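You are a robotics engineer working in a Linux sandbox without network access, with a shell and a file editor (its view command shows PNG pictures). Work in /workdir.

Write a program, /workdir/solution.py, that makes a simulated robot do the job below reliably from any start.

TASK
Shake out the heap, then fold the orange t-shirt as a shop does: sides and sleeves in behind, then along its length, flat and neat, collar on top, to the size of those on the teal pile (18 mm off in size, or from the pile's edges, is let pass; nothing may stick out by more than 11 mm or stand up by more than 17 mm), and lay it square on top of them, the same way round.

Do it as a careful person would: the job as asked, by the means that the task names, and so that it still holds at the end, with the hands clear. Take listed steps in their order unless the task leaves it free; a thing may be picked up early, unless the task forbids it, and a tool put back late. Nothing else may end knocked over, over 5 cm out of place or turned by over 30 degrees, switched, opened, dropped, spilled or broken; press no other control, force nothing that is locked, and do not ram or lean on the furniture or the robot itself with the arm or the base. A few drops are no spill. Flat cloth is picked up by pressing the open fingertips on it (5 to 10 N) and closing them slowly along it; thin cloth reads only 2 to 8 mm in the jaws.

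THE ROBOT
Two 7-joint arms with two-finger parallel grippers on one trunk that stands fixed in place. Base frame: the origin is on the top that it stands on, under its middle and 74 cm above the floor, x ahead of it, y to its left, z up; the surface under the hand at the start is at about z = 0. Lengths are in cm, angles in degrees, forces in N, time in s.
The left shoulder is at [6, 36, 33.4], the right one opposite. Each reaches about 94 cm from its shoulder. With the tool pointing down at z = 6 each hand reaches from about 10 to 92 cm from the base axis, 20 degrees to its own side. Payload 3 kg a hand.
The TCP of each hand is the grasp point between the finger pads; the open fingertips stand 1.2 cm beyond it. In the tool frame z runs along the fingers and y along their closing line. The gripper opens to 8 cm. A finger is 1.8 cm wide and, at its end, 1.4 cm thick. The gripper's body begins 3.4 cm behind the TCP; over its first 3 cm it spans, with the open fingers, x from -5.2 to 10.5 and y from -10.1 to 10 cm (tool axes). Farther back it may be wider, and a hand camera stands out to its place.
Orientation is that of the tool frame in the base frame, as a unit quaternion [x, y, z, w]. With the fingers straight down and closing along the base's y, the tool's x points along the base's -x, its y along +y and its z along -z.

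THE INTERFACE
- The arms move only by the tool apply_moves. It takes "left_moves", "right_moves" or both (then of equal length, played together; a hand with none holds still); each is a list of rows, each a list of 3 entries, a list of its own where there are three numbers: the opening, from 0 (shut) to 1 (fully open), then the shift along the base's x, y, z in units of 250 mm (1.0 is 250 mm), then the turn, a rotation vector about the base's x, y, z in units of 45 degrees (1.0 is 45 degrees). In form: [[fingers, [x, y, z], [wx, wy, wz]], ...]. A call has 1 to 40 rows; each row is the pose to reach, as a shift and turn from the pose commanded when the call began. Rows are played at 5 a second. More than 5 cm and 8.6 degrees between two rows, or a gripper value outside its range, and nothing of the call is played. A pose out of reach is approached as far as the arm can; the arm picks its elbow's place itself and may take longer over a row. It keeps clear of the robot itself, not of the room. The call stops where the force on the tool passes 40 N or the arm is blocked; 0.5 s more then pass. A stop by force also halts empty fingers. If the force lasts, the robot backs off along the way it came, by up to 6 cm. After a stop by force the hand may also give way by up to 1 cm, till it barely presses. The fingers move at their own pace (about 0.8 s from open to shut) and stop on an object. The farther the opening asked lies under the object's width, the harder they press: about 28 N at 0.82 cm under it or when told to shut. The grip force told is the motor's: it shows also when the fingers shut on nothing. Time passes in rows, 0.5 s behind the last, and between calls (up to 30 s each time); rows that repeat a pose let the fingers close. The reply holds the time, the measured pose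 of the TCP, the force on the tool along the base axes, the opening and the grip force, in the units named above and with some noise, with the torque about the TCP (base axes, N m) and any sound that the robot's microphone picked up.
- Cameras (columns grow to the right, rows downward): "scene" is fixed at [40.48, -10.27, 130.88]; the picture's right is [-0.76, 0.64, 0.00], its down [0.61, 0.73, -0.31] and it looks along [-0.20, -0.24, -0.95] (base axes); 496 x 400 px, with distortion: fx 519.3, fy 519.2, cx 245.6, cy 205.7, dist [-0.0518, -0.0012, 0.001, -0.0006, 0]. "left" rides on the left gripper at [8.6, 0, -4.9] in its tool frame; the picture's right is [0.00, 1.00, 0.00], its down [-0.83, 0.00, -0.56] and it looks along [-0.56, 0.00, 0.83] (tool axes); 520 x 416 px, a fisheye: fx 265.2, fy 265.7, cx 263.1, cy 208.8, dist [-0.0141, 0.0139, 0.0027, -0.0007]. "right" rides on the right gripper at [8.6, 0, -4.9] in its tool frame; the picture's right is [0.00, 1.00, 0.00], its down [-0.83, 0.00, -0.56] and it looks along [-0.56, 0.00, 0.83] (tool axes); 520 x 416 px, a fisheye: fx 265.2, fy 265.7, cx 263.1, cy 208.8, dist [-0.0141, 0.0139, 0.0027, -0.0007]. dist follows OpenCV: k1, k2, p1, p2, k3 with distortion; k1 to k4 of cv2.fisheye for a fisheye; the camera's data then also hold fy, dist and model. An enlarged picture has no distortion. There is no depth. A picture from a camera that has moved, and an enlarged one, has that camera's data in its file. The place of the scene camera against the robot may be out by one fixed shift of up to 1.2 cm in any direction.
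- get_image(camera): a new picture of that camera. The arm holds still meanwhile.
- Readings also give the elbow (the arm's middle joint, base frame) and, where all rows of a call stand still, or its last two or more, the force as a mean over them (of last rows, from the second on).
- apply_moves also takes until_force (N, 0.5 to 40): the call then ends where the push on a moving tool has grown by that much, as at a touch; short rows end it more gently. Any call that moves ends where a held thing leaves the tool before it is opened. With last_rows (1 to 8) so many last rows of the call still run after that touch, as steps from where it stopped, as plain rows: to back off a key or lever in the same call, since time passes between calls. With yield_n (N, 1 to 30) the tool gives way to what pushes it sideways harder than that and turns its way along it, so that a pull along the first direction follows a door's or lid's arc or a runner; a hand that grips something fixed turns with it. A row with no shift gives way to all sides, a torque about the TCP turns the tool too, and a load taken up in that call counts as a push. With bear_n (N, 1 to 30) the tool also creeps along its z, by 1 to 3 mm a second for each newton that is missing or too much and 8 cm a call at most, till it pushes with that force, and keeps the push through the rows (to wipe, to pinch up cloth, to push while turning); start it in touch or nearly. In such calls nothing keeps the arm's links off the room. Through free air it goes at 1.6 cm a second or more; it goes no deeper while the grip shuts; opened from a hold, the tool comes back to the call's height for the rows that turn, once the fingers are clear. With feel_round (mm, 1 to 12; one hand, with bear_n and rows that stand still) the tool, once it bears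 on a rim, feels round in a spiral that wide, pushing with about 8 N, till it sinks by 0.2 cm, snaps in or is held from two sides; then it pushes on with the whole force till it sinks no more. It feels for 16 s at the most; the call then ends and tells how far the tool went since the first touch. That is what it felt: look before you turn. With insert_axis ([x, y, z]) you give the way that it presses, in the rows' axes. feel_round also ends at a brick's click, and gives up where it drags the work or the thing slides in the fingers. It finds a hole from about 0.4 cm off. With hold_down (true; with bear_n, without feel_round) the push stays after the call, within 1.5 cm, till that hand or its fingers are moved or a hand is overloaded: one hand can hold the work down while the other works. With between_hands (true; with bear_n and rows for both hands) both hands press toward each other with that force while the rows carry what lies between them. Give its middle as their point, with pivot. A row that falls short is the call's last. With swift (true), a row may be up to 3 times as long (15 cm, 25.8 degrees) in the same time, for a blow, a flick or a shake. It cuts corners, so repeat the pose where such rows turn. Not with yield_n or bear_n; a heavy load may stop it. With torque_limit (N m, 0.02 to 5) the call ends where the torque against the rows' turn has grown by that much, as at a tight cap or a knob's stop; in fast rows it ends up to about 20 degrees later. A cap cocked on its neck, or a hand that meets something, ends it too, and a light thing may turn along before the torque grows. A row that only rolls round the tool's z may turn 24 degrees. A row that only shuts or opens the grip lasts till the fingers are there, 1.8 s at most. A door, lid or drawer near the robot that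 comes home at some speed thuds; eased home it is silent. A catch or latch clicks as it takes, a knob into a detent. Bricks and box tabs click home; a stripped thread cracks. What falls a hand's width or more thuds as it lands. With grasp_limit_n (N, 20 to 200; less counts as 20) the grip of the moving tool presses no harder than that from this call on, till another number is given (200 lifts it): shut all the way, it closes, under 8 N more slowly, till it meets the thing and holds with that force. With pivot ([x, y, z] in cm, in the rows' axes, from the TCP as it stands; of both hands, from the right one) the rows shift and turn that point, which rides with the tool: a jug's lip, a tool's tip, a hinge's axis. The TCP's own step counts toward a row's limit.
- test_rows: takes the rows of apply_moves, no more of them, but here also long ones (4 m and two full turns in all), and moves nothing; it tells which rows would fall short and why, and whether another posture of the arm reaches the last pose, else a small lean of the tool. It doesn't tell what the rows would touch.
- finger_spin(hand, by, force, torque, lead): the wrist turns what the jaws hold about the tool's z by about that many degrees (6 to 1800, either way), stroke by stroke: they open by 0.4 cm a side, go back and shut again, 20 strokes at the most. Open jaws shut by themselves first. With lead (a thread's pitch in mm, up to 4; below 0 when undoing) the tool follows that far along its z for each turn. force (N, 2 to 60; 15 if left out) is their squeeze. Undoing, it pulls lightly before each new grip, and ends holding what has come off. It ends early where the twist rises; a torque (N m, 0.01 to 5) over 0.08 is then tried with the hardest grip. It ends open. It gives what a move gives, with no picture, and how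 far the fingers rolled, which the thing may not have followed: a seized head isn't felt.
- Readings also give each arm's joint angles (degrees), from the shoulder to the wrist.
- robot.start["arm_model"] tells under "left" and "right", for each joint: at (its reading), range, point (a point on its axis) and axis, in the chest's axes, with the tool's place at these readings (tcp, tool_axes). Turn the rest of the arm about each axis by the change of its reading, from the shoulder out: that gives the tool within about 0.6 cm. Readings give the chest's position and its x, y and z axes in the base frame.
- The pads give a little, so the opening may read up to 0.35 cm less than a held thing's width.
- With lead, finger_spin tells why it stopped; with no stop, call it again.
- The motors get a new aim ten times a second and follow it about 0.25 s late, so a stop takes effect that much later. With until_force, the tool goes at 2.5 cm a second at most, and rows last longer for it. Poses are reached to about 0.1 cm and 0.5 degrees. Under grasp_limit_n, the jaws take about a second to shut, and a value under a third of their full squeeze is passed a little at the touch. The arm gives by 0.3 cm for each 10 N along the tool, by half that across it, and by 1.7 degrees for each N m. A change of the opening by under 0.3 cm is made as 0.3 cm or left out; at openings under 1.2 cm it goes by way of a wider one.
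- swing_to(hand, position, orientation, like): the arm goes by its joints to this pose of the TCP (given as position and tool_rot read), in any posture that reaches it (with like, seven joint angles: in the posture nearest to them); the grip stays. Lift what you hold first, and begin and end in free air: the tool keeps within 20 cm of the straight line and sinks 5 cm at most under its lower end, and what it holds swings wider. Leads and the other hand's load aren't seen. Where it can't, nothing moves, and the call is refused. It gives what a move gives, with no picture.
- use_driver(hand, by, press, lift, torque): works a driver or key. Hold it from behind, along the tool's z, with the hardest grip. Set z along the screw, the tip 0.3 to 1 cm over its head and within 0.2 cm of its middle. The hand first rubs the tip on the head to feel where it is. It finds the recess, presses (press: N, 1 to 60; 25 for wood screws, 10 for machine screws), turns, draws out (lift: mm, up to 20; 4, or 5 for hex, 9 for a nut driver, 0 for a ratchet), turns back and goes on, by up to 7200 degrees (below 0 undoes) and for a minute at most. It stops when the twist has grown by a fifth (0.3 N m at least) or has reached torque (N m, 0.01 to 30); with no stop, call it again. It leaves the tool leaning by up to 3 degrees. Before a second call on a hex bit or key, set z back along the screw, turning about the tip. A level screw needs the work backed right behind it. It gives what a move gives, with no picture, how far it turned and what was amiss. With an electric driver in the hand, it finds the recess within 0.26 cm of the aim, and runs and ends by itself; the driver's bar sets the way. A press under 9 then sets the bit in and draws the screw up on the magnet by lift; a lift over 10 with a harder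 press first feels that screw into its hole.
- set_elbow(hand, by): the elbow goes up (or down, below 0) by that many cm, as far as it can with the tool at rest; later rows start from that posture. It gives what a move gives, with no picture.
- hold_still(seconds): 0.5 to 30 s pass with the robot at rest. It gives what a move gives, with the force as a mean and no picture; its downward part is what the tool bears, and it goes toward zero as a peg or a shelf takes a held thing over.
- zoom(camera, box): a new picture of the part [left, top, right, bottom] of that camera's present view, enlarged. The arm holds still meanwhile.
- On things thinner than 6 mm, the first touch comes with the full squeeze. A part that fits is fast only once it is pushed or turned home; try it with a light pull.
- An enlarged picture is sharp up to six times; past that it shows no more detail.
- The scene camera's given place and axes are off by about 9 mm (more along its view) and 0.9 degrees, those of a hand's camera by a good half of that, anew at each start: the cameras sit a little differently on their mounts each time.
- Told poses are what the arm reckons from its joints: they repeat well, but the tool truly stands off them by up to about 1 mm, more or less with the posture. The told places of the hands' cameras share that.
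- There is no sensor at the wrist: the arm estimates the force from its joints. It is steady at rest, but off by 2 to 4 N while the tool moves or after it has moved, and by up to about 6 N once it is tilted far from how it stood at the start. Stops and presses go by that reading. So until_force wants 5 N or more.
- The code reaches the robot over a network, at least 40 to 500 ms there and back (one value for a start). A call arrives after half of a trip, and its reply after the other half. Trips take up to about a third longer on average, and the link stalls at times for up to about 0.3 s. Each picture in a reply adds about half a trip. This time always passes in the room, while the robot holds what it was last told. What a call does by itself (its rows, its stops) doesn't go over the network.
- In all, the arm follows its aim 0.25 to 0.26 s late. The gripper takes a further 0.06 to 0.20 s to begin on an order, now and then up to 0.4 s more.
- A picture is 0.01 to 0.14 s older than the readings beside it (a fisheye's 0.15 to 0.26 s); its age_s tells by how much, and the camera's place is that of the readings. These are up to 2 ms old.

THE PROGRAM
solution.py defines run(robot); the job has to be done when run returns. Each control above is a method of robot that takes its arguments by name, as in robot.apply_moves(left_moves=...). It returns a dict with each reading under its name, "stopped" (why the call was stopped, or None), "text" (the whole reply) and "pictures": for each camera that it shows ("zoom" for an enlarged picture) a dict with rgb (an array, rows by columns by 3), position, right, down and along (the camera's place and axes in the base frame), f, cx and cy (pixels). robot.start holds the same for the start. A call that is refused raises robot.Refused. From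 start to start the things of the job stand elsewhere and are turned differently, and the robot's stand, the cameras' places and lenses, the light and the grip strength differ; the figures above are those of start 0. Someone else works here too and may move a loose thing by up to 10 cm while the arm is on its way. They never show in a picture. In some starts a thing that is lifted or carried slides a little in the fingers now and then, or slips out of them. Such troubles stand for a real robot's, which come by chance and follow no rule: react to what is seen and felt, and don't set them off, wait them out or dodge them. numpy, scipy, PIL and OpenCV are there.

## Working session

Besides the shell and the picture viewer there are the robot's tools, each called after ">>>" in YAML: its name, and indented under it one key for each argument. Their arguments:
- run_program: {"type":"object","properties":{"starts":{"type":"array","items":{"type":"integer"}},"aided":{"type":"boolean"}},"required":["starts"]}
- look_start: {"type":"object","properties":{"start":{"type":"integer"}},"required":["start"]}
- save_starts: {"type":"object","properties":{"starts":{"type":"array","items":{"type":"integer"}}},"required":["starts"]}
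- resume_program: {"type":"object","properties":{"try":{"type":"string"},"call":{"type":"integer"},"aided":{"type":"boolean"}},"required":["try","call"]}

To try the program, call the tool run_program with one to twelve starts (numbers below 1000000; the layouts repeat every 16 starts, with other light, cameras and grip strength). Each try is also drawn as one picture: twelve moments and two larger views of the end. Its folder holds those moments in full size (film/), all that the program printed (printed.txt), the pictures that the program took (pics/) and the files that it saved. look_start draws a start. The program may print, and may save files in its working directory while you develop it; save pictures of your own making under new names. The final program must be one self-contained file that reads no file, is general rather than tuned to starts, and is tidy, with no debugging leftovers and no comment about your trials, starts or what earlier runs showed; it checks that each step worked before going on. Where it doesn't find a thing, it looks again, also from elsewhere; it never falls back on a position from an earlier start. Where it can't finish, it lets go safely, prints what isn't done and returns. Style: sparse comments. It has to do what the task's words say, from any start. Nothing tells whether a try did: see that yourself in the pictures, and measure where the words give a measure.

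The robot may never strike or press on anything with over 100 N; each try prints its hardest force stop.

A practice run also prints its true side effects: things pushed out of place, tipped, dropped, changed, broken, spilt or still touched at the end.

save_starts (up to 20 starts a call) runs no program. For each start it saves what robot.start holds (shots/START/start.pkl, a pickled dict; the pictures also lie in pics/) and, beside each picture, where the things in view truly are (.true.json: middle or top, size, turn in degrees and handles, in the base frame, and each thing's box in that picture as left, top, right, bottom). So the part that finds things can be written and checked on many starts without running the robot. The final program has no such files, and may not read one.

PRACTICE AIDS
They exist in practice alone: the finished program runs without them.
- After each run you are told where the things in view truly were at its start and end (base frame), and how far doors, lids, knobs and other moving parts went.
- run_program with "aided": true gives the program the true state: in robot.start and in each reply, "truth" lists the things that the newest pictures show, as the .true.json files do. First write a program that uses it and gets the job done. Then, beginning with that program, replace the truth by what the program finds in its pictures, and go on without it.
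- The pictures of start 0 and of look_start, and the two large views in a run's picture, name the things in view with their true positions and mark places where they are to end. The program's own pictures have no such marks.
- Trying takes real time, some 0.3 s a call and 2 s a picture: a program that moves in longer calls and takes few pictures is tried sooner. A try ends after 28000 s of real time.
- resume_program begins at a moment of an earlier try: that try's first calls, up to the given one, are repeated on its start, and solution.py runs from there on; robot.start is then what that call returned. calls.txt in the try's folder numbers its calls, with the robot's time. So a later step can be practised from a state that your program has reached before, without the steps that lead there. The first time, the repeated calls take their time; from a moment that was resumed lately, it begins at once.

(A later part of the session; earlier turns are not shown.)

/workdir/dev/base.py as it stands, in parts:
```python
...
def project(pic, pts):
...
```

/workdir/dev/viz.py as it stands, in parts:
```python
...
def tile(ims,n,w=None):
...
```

>>> run_program:
  starts: [0,3,6,9,13,15]
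  aided: true

```text
start 0: the program ran to its end; ended at 46 s after 17 calls; force stops 0; side effects: tee is still touched; picture: runs/008_start0/film.png
truly, at the start (base frame, cm): orange t-shirt middle [26.2, -45.4, 3.6], its own corners (two of the hem, then the upper outer ends) [[26.6, -38.1, 0.3], [28.3, -46.6, 2.0], [16.1, -47.0, 0.1], [33.9, -40.0, 0.1]], the middle of its top edge [21.4, -54.7, 0.3], 17% lying open; folded teal t-shirt middle [32.2, -9.6, 3.1], turned 72.0 degrees; folded teal t-shirt middle [31.2, -9.7, 1.0], turned 69.0 degrees
truly, at the end (base frame, cm): orange t-shirt middle [36.6, 17.8, 48.0], its own corners (two of the hem, then the upper outer ends) [[30.3, 17.4, 59.6], [31.1, 13.8, 34.6], [38.4, 16.9, 26.7], [31.6, 17.5, 46.8]], the middle of its top edge [42.8, 22.1, 40.4], 10% lying open
grasp real 33 sim 8.9 L [45.06, 54.95, 44.97] 8.0 -0.4 R [27.01, -44.01, 9.01] 0.47 1.0  
lift real 91 sim 13.5 L [45.07, 54.91, 44.96] 8.0 -0.2 R [38.05, -10.01, 50.05] 0.47 -2.2  
shake real 125 sim 16.6 L [45.07, 54.92, 44.96] 8.0 -0.2 R [38.03, -10.0, 49.95] 0.47 0.8  
   truth {'centre': [38.6, -9.6, 36.3], 'top_z': 52.2, 'own_corners': [[31.7, -7.6, 24.6], [36.3, -10.8, 28.4], [38.9, -13.4, 25.1], [37.8, -3.1, 20.8]], 'lies_open': 0.13, 'neck': [42.7, -15.1, 29.6]}
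SHORT real 164 sim 21.2 L [45.07, 54.92, 44.96] 8.0 0.1 R [33.21, 36.04, 35.47] 0.47 1.2  ['right hand out of reach, approached as far as the arm can: row 12 (row 12: the arm is stretched; short by 2.0 cm and 1.0 degrees)']
lay real 164 sim 21.2 L [45.07, 54.92, 44.96] 8.0 0.1 R [33.21, 36.04, 35.47] 0.47 1.2  ['right hand out of reach, approached as far as the arm can: row 12 (row 12: the arm is stretched; short by 2.0 cm and 1.0 degrees)']
look real 196 sim 25.8 L [42.01, 30.04, 49.95] 8.0 -0.9 R [34.9, -19.91, 35.09] 7.97 0.3  
   truth {'centre': [34.2, 35.6, 3.3], 'top_z': 11.7, 'own_corners': [[25.8, 36.6, 0.2], [32.0, 34.8, 0.5], [36.3, 33.2, 0.1], [29.7, 42.3, 0.1]], 'lies_open': 0.18, 'neck': [41.0, 34.5, 0.4]}
pinch real 256 sim 36.1 L [44.99, 59.98, 45.0] 8.0 -0.3 R [27.29, 36.59, 2.49] 0.71 4.8  
SHORT real 299 sim 40.5 L [44.98, 60.01, 44.99] 8.0 -0.5 R [34.2, 16.82, 63.38] 0.68 -0.8  ['right hand out of reach, approached as far as the arm can: row 15 (row 15: the arm is stretched; short by 2.2 cm and 0.0 degrees)']
lift real 299 sim 40.5 L [44.98, 60.01, 44.99] 8.0 -0.5 R [34.2, 16.82, 63.38] 0.68 -0.8  ['right hand out of reach, approached as far as the arm can: row 15 (row 15: the arm is stretched; short by 2.2 cm and 0.0 degrees)']
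SHORT real 306 sim 41.6 L [45.0, 59.98, 44.99] 8.0 -0.5 R [34.13, 16.73, 63.49] 0.68 -1.0  ['right hand out of reach, approached as far as the arm can: row 1 (row 1: the arm is stretched; short by 5.9 cm and 0.0 degrees)']
shake real 306 sim 41.6 L [45.0, 59.98, 44.99] 8.0 -0.5 R [34.13, 16.73, 63.49] 0.68 -1.0  ['right hand out of reach, approached as far as the arm can: row 1 (row 1: the arm is stretched; short by 5.9 cm and 0.0 degrees)']
   truth {'centre': [36.6, 17.8, 48.0], 'top_z': 64.5, 'own_corners': [[30.3, 17.4, 59.6], [31.1, 13.8, 34.6], [38.3, 16.9, 26.7], [31.6, 17.5, 46.8]], 'lies_open': 0.1, 'neck': [42.7, 22.1, 40.4]}

start 3: the program ran to its end; ended at 48 s after 17 calls; force stops 0; side effects: tee is still touched; picture: runs/008_start3/film.png
truly, at the start (base frame, cm): orange t-shirt middle [26.2, -45.4, 3.6], its own corners (two of the hem, then the upper outer ends) [[26.6, -38.1, 0.3], [28.3, -46.6, 2.0], [16.1, -47.0, 0.1], [33.9, -40.0, 0.1]], the middle of its top edge [21.4, -54.7, 0.3], 17% lying open; folded teal t-shirt middle [33.7, -15.7, 3.1], turned 91.0 degrees; folded teal t-shirt middle [32.9, -16.2, 1.0], turned 88.0 degrees
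truly, at the end (base frame, cm): orange t-shirt middle [36.7, 17.7, 49.5], its own corners (two of the hem, then the upper outer ends) [[32.7, 18.6, 52.5], [31.9, 12.0, 36.2], [38.3, 15.5, 29.2], [31.6, 19.7, 46.9]], the middle of its top edge [44.7, 18.0, 42.9], 12% lying open
grasp real 34 sim 9.9 L [45.0, 55.0, 45.01] 8.01 -1.4 R [27.0, -43.98, 9.05] 0.49 0.8  
lift real 86 sim 14.0 L [44.98, 55.02, 45.01] 8.01 -1.5 R [37.98, -9.91, 50.02] 0.48 -1.2  
shake real 127 sim 17.7 L [44.99, 55.0, 45.01] 8.01 -2.9 R [38.03, -10.02, 50.07] 0.48 -2.0  
   truth {'centre': [38.6, -9.7, 36.2], 'top_z': 52.2, 'own_corners': [[31.2, -8.6, 24.5], [36.6, -12.4, 28.0], [40.8, -11.2, 25.2], [37.5, -5.0, 20.4]], 'lies_open': 0.12, 'neck': [40.9, -13.5, 29.5]}
SHORT real 161 sim 21.6 L [45.01, 55.0, 45.01] 8.01 -2.0 R [33.15, 35.95, 35.64] 0.48 -0.2  ['right hand out of reach, approached as far as the arm can: row 12 (row 12: the arm is stretched; short by 2.2 cm and 1.0 degrees)']
lay real 161 sim 21.6 L [45.01, 55.0, 45.01] 8.01 -2.0 R [33.15, 35.95, 35.64] 0.48 -0.2  ['right hand out of reach, approached as far as the arm can: row 12 (row 12: the arm is stretched; short by 2.2 cm and 1.0 degrees)']
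look real 192 sim 26.2 L [42.01, 30.02, 50.05] 8.01 -2.8 R [35.03, -20.0, 34.97] 8.01 0.4  
   truth {'centre': [33.7, 36.0, 3.8], 'top_z': 14.3, 'own_corners': [[26.1, 35.8, 0.2], [33.7, 33.7, 0.2], [37.5, 36.9, 0.1], [29.7, 41.8, 0.1]], 'lies_open': 0.16, 'neck': [40.3, 34.9, 0.4]}
pinch real 259 sim 37.2 L [45.04, 59.91, 45.02] 8.01 -3.4 R [27.86, 35.89, 2.48] 0.88 6.3  
SHORT real 305 sim 41.6 L [45.02, 59.94, 45.01] 8.01 -3.5 R [34.15, 16.82, 63.3] 0.8 -0.1  ['right hand out of reach, approached as far as the arm can: row 15 (row 15: the arm is stretched; short by 2.1 cm and 0.0 degrees)']
lift real 305 sim 41.6 L [45.02, 59.94, 45.01] 8.01 -3.5 R [34.15, 16.82, 63.3] 0.8 -0.1  ['right hand out of reach, approached as far as the arm can: row 15 (row 15: the arm is stretched; short by 2.1 cm and 0.0 degrees)']
SHORT real 313 sim 43.0 L [45.04, 59.91, 45.01] 8.01 -3.5 R [34.19, 16.73, 63.41] 0.8 0.2  ['right hand out of reach, approached as far as the arm can: row 1 (row 1: the arm is stretched; short by 5.9 cm and 0.0 degrees)']
shake real 313 sim 43.0 L [45.04, 59.91, 45.01] 8.01 -3.5 R [34.19, 16.73, 63.41] 0.8 0.2  ['right hand out of reach, approached as far as the arm can: row 1 (row 1: the arm is stretched; short by 5.9 cm and 0.0 degrees)']
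   truth {'centre': [36.7, 17.7, 49.5], 'top_z': 65.0, 'own_corners': [[32.7, 18.6, 52.5], [32.0, 12.0, 36.2], [38.3, 15.5, 29.2], [31.6, 19.7, 46.9]], 'lies_open': 0.12, 'neck': [44.7, 18.0, 42.9]}

start 6: the program ran to its end; ended at 42 s after 17 calls; force stops 0; side effects: tee is still touched; picture: runs/008_start6/film.png
truly, at the start (base frame, cm): orange t-shirt middle [26.2, -45.4, 3.6], its own corners (two of the hem, then the upper outer ends) [[26.6, -38.1, 0.3], [28.3, -46.6, 2.0], [16.1, -47.0, 0.1], [33.9, -40.0, 0.1]], the middle of its top edge [21.4, -54.7, 0.3], 17% lying open; folded teal t-shirt middle [32.5, -4.5, 3.1], turned 107.0 degrees; folded teal t-shirt middle [31.5, -5.8, 1.0], turned 104.0 degrees
truly, at the end (base frame, cm): orange t-shirt middle [35.6, 16.9, 54.0], its own corners (two of the hem, then the upper outer ends) [[31.8, 15.4, 39.3], [38.7, 16.1, 36.1], [37.0, 18.5, 54.5], [31.9, 18.3, 41.7]], the middle of its top edge [39.9, 20.2, 52.8], 12% lying open
grasp real 38 sim 8.7 L [44.99, 55.02, 45.01] 7.99 -1.4 R [27.01, -43.94, 8.99] 0.41 0.8  
lift real 96 sim 13.2 L [45.0, 55.0, 45.01] 7.99 -1.3 R [37.98, -10.05, 50.05] 0.41 -1.3  
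shake real 128 sim 16.2 L [45.0, 55.0, 45.01] 7.99 -1.3 R [38.06, -9.95, 49.91] 0.41 -1.0  
   truth {'centre': [38.4, -9.5, 36.4], 'top_z': 52.0, 'own_corners': [[32.6, -9.1, 25.2], [37.5, -11.2, 29.2], [41.6, -11.3, 25.0], [32.8, -6.3, 21.5]], 'lies_open': 0.12, 'neck': [44.8, -13.4, 29.0]}
SHORT real 161 sim 19.7 L [44.99, 55.01, 45.02] 7.99 -1.5 R [33.16, 36.07, 35.44] 0.41 -1.0  ['right hand out of reach, approached as far as the arm can: row 12 (row 12: the arm is stretched; short by 2.0 cm and 1.0 degrees)']
lay real 161 sim 19.7 L [44.99, 55.01, 45.02] 7.99 -1.5 R [33.16, 36.07, 35.44] 0.41 -1.0  ['right hand out of reach, approached as far as the arm can: row 12 (row 12: the arm is stretched; short by 2.0 cm and 1.0 degrees)']
look real 192 sim 24.3 L [41.95, 30.02, 49.98] 7.99 -0.3 R [35.12, -20.02, 35.15] 7.99 0.1  
   truth {'centre': [33.7, 35.8, 3.6], 'top_z': 13.0, 'own_corners': [[27.2, 34.2, 0.5], [33.2, 34.6, 0.9], [37.8, 36.3, 0.1], [26.6, 37.3, 0.1]], 'lies_open': 0.16, 'neck': [42.0, 37.3, 0.4]}
pinch real 263 sim 33.1 L [45.0, 60.03, 44.97] 7.99 -1.5 R [33.85, 36.17, 2.53] 0.97 7.1  
SHORT real 310 sim 37.4 L [45.0, 60.02, 44.96] 7.99 -1.1 R [34.81, 16.68, 63.12] 0.94 -1.1  ['right hand out of reach, approached as far as the arm can: row 15 (row 15: the arm is stretched; short by 2.3 cm and 0.0 degrees)']
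lift real 310 sim 37.4 L [45.0, 60.02, 44.96] 7.99 -1.1 R [34.81, 16.68, 63.12] 0.94 -1.1  ['right hand out of reach, approached as far as the arm can: row 15 (row 15: the arm is stretched; short by 2.3 cm and 0.0 degrees)']
SHORT real 318 sim 38.3 L [45.01, 60.0, 44.96] 7.99 -1.1 R [34.76, 16.65, 63.19] 0.94 -0.6  ['right hand out of reach, approached as far as the arm can: row 1 (row 1: the arm is stretched; short by 5.9 cm and 0.0 degrees)']
shake real 318 sim 38.3 L [45.01, 60.0, 44.96] 7.99 -1.1 R [34.76, 16.65, 63.19] 0.94 -0.6  ['right hand out of reach, approached as far as the arm can: row 1 (row 1: the arm is stretched; short by 5.9 cm and 0.0 degrees)']
   truth {'centre': [35.6, 16.9, 54.0], 'top_z': 66.3, 'own_corners': [[31.8, 15.4, 39.3], [38.7, 16.0, 36.1], [37.0, 18.5, 54.5], [31.9, 18.3, 41.7]], 'lies_open': 0.12, 'neck': [39.9, 20.3, 52.8]}

start 9: the program ran to its end; ended at 44 s after 17 calls; force stops 0; side effects: tee is still touched; picture: runs/008_start9/film.png
truly, at the start (base frame, cm): orange t-shirt middle [26.2, -45.4, 3.6], its own corners (two of the hem, then the upper outer ends) [[26.6, -38.1, 0.3], [28.3, -46.6, 2.0], [16.1, -47.0, 0.1], [33.9, -40.0, 0.1]], the middle of its top edge [21.4, -54.7, 0.3], 17% lying open; folded teal t-shirt middle [27.8, -6.1, 3.1], turned 111.0 degrees; folded teal t-shirt middle [27.0, -7.2, 1.0], turned 108.0 degrees
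truly, at the end (base frame, cm): orange t-shirt middle [36.9, 18.1, 47.7], its own corners (two of the hem, then the upper outer ends) [[31.3, 16.8, 58.3], [33.0, 13.7, 34.3], [37.4, 18.0, 25.9], [33.2, 16.5, 47.8]], the middle of its top edge [40.5, 22.7, 39.2], 10% lying open
grasp real 35 sim 8.7 L [44.99, 55.05, 45.0] 7.99 -1.4 R [27.01, -44.01, 9.0] 0.46 0.0  
lift real 94 sim 13.4 L [44.99, 55.07, 45.0] 7.99 -0.3 R [38.04, -9.97, 50.02] 0.43 -0.3  
shake real 122 sim 15.8 L [44.99, 55.05, 45.0] 7.99 -0.1 R [38.02, -10.07, 50.1] 0.43 -2.2  
   truth {'centre': [38.7, -9.8, 36.4], 'top_z': 52.2, 'own_corners': [[31.2, -8.1, 24.9], [36.3, -11.9, 28.4], [39.4, -13.3, 25.2], [38.0, -4.4, 20.5]], 'lies_open': 0.13, 'neck': [42.6, -14.8, 29.7]}
SHORT real 158 sim 19.6 L [44.99, 55.04, 45.01] 7.99 0.3 R [33.12, 36.08, 35.56] 0.43 -0.4  ['right hand out of reach, approached as far as the arm can: row 12 (row 12: the arm is stretched; short by 2.0 cm and 1.0 degrees)']
lay real 158 sim 19.6 L [44.99, 55.04, 45.01] 7.99 0.3 R [33.12, 36.08, 35.56] 0.43 -0.4  ['right hand out of reach, approached as far as the arm can: row 12 (row 12: the arm is stretched; short by 2.0 cm and 1.0 degrees)']
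look real 191 sim 24.3 L [42.02, 30.01, 49.96] 7.99 -1.2 R [35.14, -19.91, 34.98] 7.99 0.0  
   truth {'centre': [34.7, 35.0, 3.1], 'top_z': 9.5, 'own_corners': [[24.9, 34.8, 0.2], [32.2, 33.7, 0.2], [36.4, 33.5, 0.1], [28.9, 41.8, 0.1]], 'lies_open': 0.19, 'neck': [41.3, 35.0, 0.2]}
pinch real 250 sim 34.3 L [45.02, 60.01, 45.03] 7.99 -0.7 R [26.59, 35.04, 2.27] 0.73 7.8  
SHORT real 296 sim 38.9 L [45.01, 60.04, 45.02] 7.99 -0.6 R [34.11, 16.61, 63.54] 0.69 -1.7  ['right hand out of reach, approached as far as the arm can: row 15 (row 15: the arm is stretched; short by 1.9 cm and 0.0 degrees)']
lift real 296 sim 38.9 L [45.01, 60.04, 45.02] 7.99 -0.6 R [34.11, 16.61, 63.54] 0.69 -1.7  ['right hand out of reach, approached as far as the arm can: row 15 (row 15: the arm is stretched; short by 1.9 cm and 0.0 degrees)']
SHORT real 304 sim 40.3 L [45.02, 60.01, 45.02] 7.99 -0.6 R [34.04, 16.58, 63.63] 0.69 -1.5  ['right hand out of reach, approached as far as the arm can: row 1 (row 1: the arm is stretched; short by 5.9 cm and 0.0 degrees)']
shake real 304 sim 40.3 L [45.02, 60.01, 45.02] 7.99 -0.6 R [34.04, 16.58, 63.63] 0.69 -1.5  ['right hand out of reach, approached as far as the arm can: row 1 (row 1: the arm is stretched; short by 5.9 cm and 0.0 degrees)']
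   truth {'centre': [36.9, 18.1, 47.7], 'top_z': 65.0, 'own_corners': [[31.3, 16.8, 58.3], [32.9, 13.7, 34.3], [37.4, 18.0, 25.9], [33.2, 16.5, 47.8]], 'lies_open': 0.1, 'neck': [40.5, 22.8, 39.3]}

start 13: the program ran to its end; ended at 44 s after 17 calls; force stops 0; side effects: tee is still touched; picture: runs/008_start13/film.png
truly, at the start (base frame, cm): orange t-shirt middle [26.2, -45.4, 3.6], its own corners (two of the hem, then the upper outer ends) [[26.6, -38.1, 0.3], [28.3, -46.6, 2.0], [16.1, -47.0, 0.1], [33.9, -40.0, 0.1]], the middle of its top edge [21.4, -54.7, 0.3], 17% lying open; folded teal t-shirt middle [32.9, -14.5, 3.1], turned 70.0 degrees; folded teal t-shirt middle [31.9, -14.7, 1.0], turned 67.0 degrees
truly, at the end (base frame, cm): orange t-shirt middle [36.6, 17.8, 52.3], its own corners (two of the hem, then the upper outer ends) [[31.5, 18.0, 57.9], [37.6, 20.4, 58.0], [38.6, 16.3, 29.5], [31.5, 18.4, 48.7]], the middle of its top edge [39.5, 26.7, 45.6], 11% lying open
grasp real 42 sim 9.9 L [45.06, 54.94, 45.01] 7.99 2.3 R [27.06, -43.96, 9.01] 0.43 -0.1  
lift real 96 sim 14.0 L [45.05, 54.95, 45.0] 7.99 1.6 R [38.0, -9.96, 49.96] 0.43 0.4  
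shake real 127 sim 16.9 L [45.07, 54.92, 45.0] 7.99 1.3 R [38.04, -9.95, 49.91] 0.43 -0.7  
   truth {'centre': [38.3, -9.7, 36.5], 'top_z': 52.0, 'own_corners': [[32.1, -9.3, 25.3], [36.5, -11.9, 28.4], [41.7, -10.6, 25.1], [31.9, -6.6, 22.0]], 'lies_open': 0.12, 'neck': [44.7, -13.3, 28.9]}
SHORT real 166 sim 21.1 L [45.07, 54.92, 45.0] 7.99 1.3 R [33.22, 36.0, 35.55] 0.43 -0.9  ['right hand out of reach, approached as far as the arm can: row 12 (row 12: the arm is stretched; short by 2.0 cm and 1.0 degrees)']
lay real 166 sim 21.1 L [45.07, 54.92, 45.0] 7.99 1.3 R [33.22, 36.0, 35.55] 0.43 -0.9  ['right hand out of reach, approached as far as the arm can: row 12 (row 12: the arm is stretched; short by 2.0 cm and 1.0 degrees)']
look real 198 sim 25.6 L [42.03, 30.11, 50.02] 7.99 -1.5 R [35.08, -19.9, 35.01] 7.99 -0.8  
   truth {'centre': [34.1, 34.3, 3.2], 'top_z': 8.7, 'own_corners': [[26.9, 34.8, 0.2], [33.5, 34.1, 0.2], [37.9, 37.9, 0.1], [25.6, 38.1, 0.1]], 'lies_open': 0.19, 'neck': [41.7, 37.8, 0.2]}
pinch real 259 sim 35.1 L [45.06, 60.06, 45.04] 7.99 0.1 R [28.55, 34.86, 2.59] 0.86 7.6  
SHORT real 303 sim 39.4 L [45.06, 60.08, 45.03] 7.99 0.1 R [34.33, 16.67, 63.34] 0.86 -2.9  ['right hand out of reach, approached as far as the arm can: row 15 (row 15: the arm is stretched; short by 2.1 cm and 0.0 degrees)']
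lift real 303 sim 39.4 L [45.06, 60.08, 45.03] 7.99 0.1 R [34.33, 16.67, 63.34] 0.86 -2.9  ['right hand out of reach, approached as far as the arm can: row 15 (row 15: the arm is stretched; short by 2.1 cm and 0.0 degrees)']
SHORT real 310 sim 40.4 L [45.07, 60.06, 45.03] 7.99 0.1 R [34.28, 16.59, 63.43] 0.86 -1.0  ['right hand out of reach, approached as far as the arm can: row 1 (row 1: the arm is stretched; short by 5.9 cm and 0.0 degrees)']
shake real 310 sim 40.4 L [45.07, 60.06, 45.03] 7.99 0.1 R [34.28, 16.59, 63.43] 0.86 -1.0  ['right hand out of reach, approached as far as the arm can: row 1 (row 1: the arm is stretched; short by 5.9 cm and 0.0 degrees)']
   truth {'centre': [36.6, 17.8, 52.3], 'top_z': 64.7, 'own_corners': [[31.5, 18.0, 57.9], [37.6, 20.4, 58.0], [38.6, 16.3, 29.5], [31.5, 18.4, 48.6]], 'lies_open': 0.11, 'neck': [39.6, 26.7, 45.6]}

start 15: the program ran to its end; ended at 49 s after 17 calls; force stops 0; side effects: tee is still touched; picture: runs/008_start15/film.png
truly, at the start (base frame, cm): orange t-shirt middle [26.2, -45.4, 3.6], its own corners (two of the hem, then the upper outer ends) [[26.6, -38.1, 0.3], [28.3, -46.6, 2.0], [16.1, -47.0, 0.1], [33.9, -40.0, 0.1]], the middle of its top edge [21.4, -54.7, 0.3], 17% lying open; folded teal t-shirt middle [32.2, -14.9, 3.1], turned 121.0 degrees; folded teal t-shirt middle [31.6, -15.8, 1.0], turned 118.0 degrees
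truly, at the end (base frame, cm): orange t-shirt middle [36.5, 17.9, 51.9], its own corners (two of the hem, then the upper outer ends) [[36.0, 19.7, 52.8], [39.4, 19.2, 56.4], [37.3, 16.7, 31.3], [29.7, 17.3, 46.3]], the middle of its top edge [42.9, 25.0, 44.4], 10% lying open
grasp real 40 sim 10.4 L [45.1, 54.94, 44.98] 8.0 1.3 R [26.98, -44.0, 8.98] 0.46 1.9  
lift real 94 sim 14.6 L [45.11, 54.93, 44.99] 8.0 1.1 R [37.97, -9.89, 50.01] 0.46 0.2  
shake real 127 sim 17.8 L [45.12, 54.91, 44.99] 8.0 1.3 R [38.04, -10.01, 49.85] 0.46 -0.6  
   truth {'centre': [38.3, -9.8, 36.5], 'top_z': 51.9, 'own_corners': [[32.8, -9.8, 25.4], [36.9, -11.5, 28.5], [41.6, -10.9, 24.9], [31.9, -7.0, 22.1]], 'lies_open': 0.11, 'neck': [43.8, -13.5, 28.7]}
SHORT real 172 sim 22.9 L [45.12, 54.9, 45.02] 8.0 1.7 R [33.2, 36.1, 35.49] 0.46 -0.7  ['right hand out of reach, approached as far as the arm can: row 12 (row 12: the arm is stretched; short by 2.0 cm and 1.0 degrees)']
lay real 172 sim 22.9 L [45.12, 54.9, 45.02] 8.0 1.7 R [33.2, 36.1, 35.49] 0.46 -0.7  ['right hand out of reach, approached as far as the arm can: row 12 (row 12: the arm is stretched; short by 2.0 cm and 1.0 degrees)']
look real 203 sim 27.7 L [42.07, 30.01, 50.04] 8.0 1.7 R [34.99, -20.0, 35.09] 7.97 0.0  
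   truth {'centre': [33.5, 35.6, 4.0], 'top_z': 14.5, 'own_corners': [[27.4, 34.7, 0.2], [33.7, 34.2, 0.4], [38.5, 37.0, 0.1], [26.2, 37.9, 0.1]], 'lies_open': 0.15, 'neck': [42.1, 36.0, 0.6]}
pinch real 273 sim 38.6 L [45.02, 59.91, 45.0] 8.0 0.2 R [29.02, 35.05, 2.86] 1.02 6.8  
SHORT real 321 sim 43.5 L [45.03, 59.9, 45.0] 8.0 0.8 R [34.31, 16.72, 63.3] 0.98 0.6  ['right hand out of reach, approached as far as the arm can: row 15 (row 15: the arm is stretched; short by 2.2 cm and 0.0 degrees)']
lift real 321 sim 43.5 L [45.03, 59.9, 45.0] 8.0 0.8 R [34.31, 16.72, 63.3] 0.98 0.6  ['right hand out of reach, approached as far as the arm can: row 15 (row 15: the arm is stretched; short by 2.2 cm and 0.0 degrees)']
SHORT real 329 sim 44.8 L [45.02, 59.92, 45.0] 8.0 1.0 R [34.27, 16.63, 63.44] 0.98 -0.5  ['right hand out of reach, approached as far as the arm can: row 1 (row 1: the arm is stretched; short by 5.9 cm and 0.0 degrees)']
shake real 329 sim 44.8 L [45.02, 59.92, 45.0] 8.0 1.0 R [34.27, 16.63, 63.44] 0.98 -0.5  ['right hand out of reach, approached as far as the arm can: row 1 (row 1: the arm is stretched; short by 5.9 cm and 0.0 degrees)']
   truth {'centre': [36.5, 17.9, 51.9], 'top_z': 64.7, 'own_corners': [[36.0, 19.7, 52.8], [39.4, 19.2, 56.4], [37.3, 16.8, 31.3], [29.7, 17.2, 46.3]], 'lies_open': 0.1, 'neck': [42.9, 25.1, 44.4]}
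```

```bash
cd /workdir; python3 - <<'E'
import sys; sys.path.insert(0,'/workdir/dev')
from viz import *
ims=[]
for s in (0,9,13):
    fs=sorted(glob.glob(f'runs/008_start{s}/pics/*.png'))
    fs=[f for f in fs if '000_' not in f]
    ims+=[cv2.imread(f) for f in fs[1:]]
cv2.imwrite('pics/a.png',tile(ims,3))
E
```

```text
(no output)
```

View /workdir/pics/a.png

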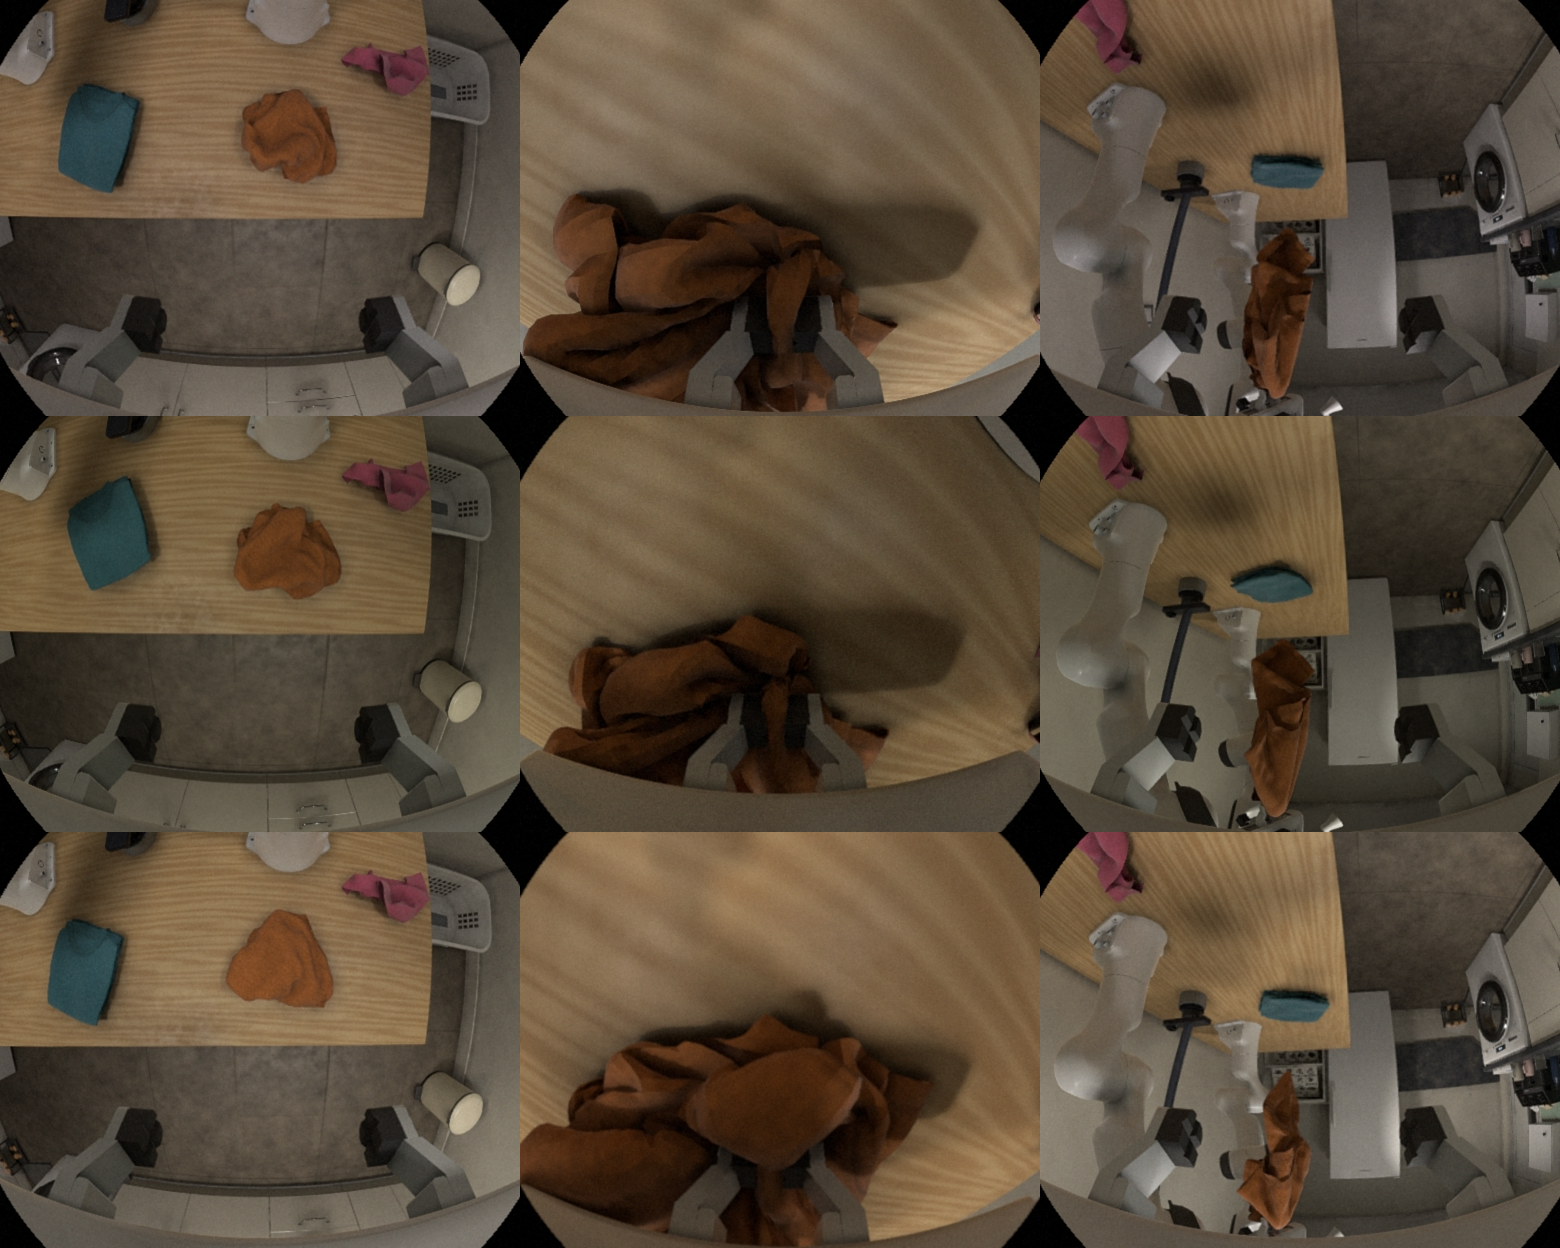

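```bash
cd /workdir; python3 - <<'E'
import sys; sys.path.insert(0,'/workdir/dev')
from viz import *
from base import project
ims=[]
for s in range(16):
    d=pickle.load(open(f'shots/{s}/start.pkl','rb'))
    p=d['pictures']['right']
    L=np.log(cv2.GaussianBlur(p['rgb'].astype(np.float32),(0,0),1.0)+3)
    a=L[...,0]-L[...,1]; b=L[...,1]-L[...,2]
    def at(P):
        uv=project(p,np.array(P,float)).round().astype(int); ok=(uv[:,1]>=0)&(uv[:,0]<520)&(uv[:,0]>=0); uv=uv[ok]
        if not len(uv): return None
        return np.round([np.median(a[uv[:,1],uv[:,0]]),np.std(a[uv[:,1],uv[:,0]]),np.median(b[uv[:,1],uv[:,0]]),np.median(L[uv[:,1],uv[:,0],1])],2)
    t=[x for x in json.load(open(f'shots/{s}/pics/000_right.true.json'))['things'] if 'teal' in x['name']]
    print(s,'wood',at([[x,y,0] for x in range(39,50) for y in range(-80,-35)]),'shirt',at([[x,y,2] for x in np.arange(29,33,.3) for y in np.arange(-49,-40,.3)]),'teal',at([[t[0]['centre'][0]+x,t[0]['centre'][1]+y,4] for x in range(-6,6) for y in range(-8,6)]) if t else None)
    if s%2==0: ims.append(np.hstack([np.clip(a*250,0,255),np.clip(b*250,0,255)]).astype(np.uint8)[:230])
cv2.imwrite('pics/a.png',tile(ims,2,800))
E
```

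```text
0 wood [0.17 0.02 0.28 4.78] shirt [0.44 0.03 0.46 4.25] teal [-0.43  0.02 -0.11  4.44]
1 wood [0.13 0.02 0.25 4.71] shirt [0.45 0.05 0.56 3.78] teal [-0.45  0.14 -0.12  4.54]
2 wood [0.22 0.02 0.34 4.88] shirt [0.53 0.03 0.57 4.27] teal [-0.36  0.02 -0.04  4.52]
3 wood [0.21 0.02 0.31 4.62] shirt [0.56 0.06 0.7  3.52] teal [-0.38  0.03 -0.06  4.32]
4 wood [0.19 0.02 0.27 4.59] shirt [0.53 0.05 0.64 3.52] teal [-0.42  0.08 -0.1   4.27]
5 wood [0.13 0.02 0.25 4.82] shirt [0.45 0.03 0.53 3.97] teal [-0.45  0.02 -0.11  4.48]
6 wood [0.13 0.02 0.29 4.7 ] shirt [0.45 0.04 0.62 3.74] teal [-0.43  0.01 -0.08  4.5 ]
7 wood [0.22 0.02 0.32 4.87] shirt [0.55 0.04 0.65 3.8 ] teal [-0.35  0.03 -0.05  4.46]
8 wood [0.24 0.02 0.41 4.6 ] shirt [0.53 0.04 0.7  3.86] teal [-0.36  0.02  0.03  4.2 ]
9 wood [0.2  0.02 0.37 4.72] shirt [0.5  0.04 0.66 3.74] teal [-0.41  0.03 -0.03  4.33]
10 wood [0.02 0.02 0.26 4.73] shirt [0.3  0.03 0.49 4.15] teal [-0.61  0.02 -0.11  4.41]
11 wood [0.17 0.02 0.33 4.81] shirt [0.49 0.04 0.63 4.03] teal [-0.39  0.02 -0.04  4.44]
12 wood [0.24 0.02 0.38 4.73] shirt [0.58 0.04 0.75 3.65] teal [-0.38  0.02  0.    4.4 ]
13 wood [0.21 0.02 0.35 4.83] shirt [0.54 0.05 0.68 3.81] teal [-0.4   0.02 -0.03  4.37]
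14 wood [0.17 0.02 0.37 5.  ] shirt [0.5  0.04 0.67 3.97] teal [-0.4   0.02 -0.01  4.83]
15 wood [0.16 0.02 0.28 4.74] shirt [0.44 0.03 0.5  4.06] teal [-0.51  0.01 -0.11  4.35]
```

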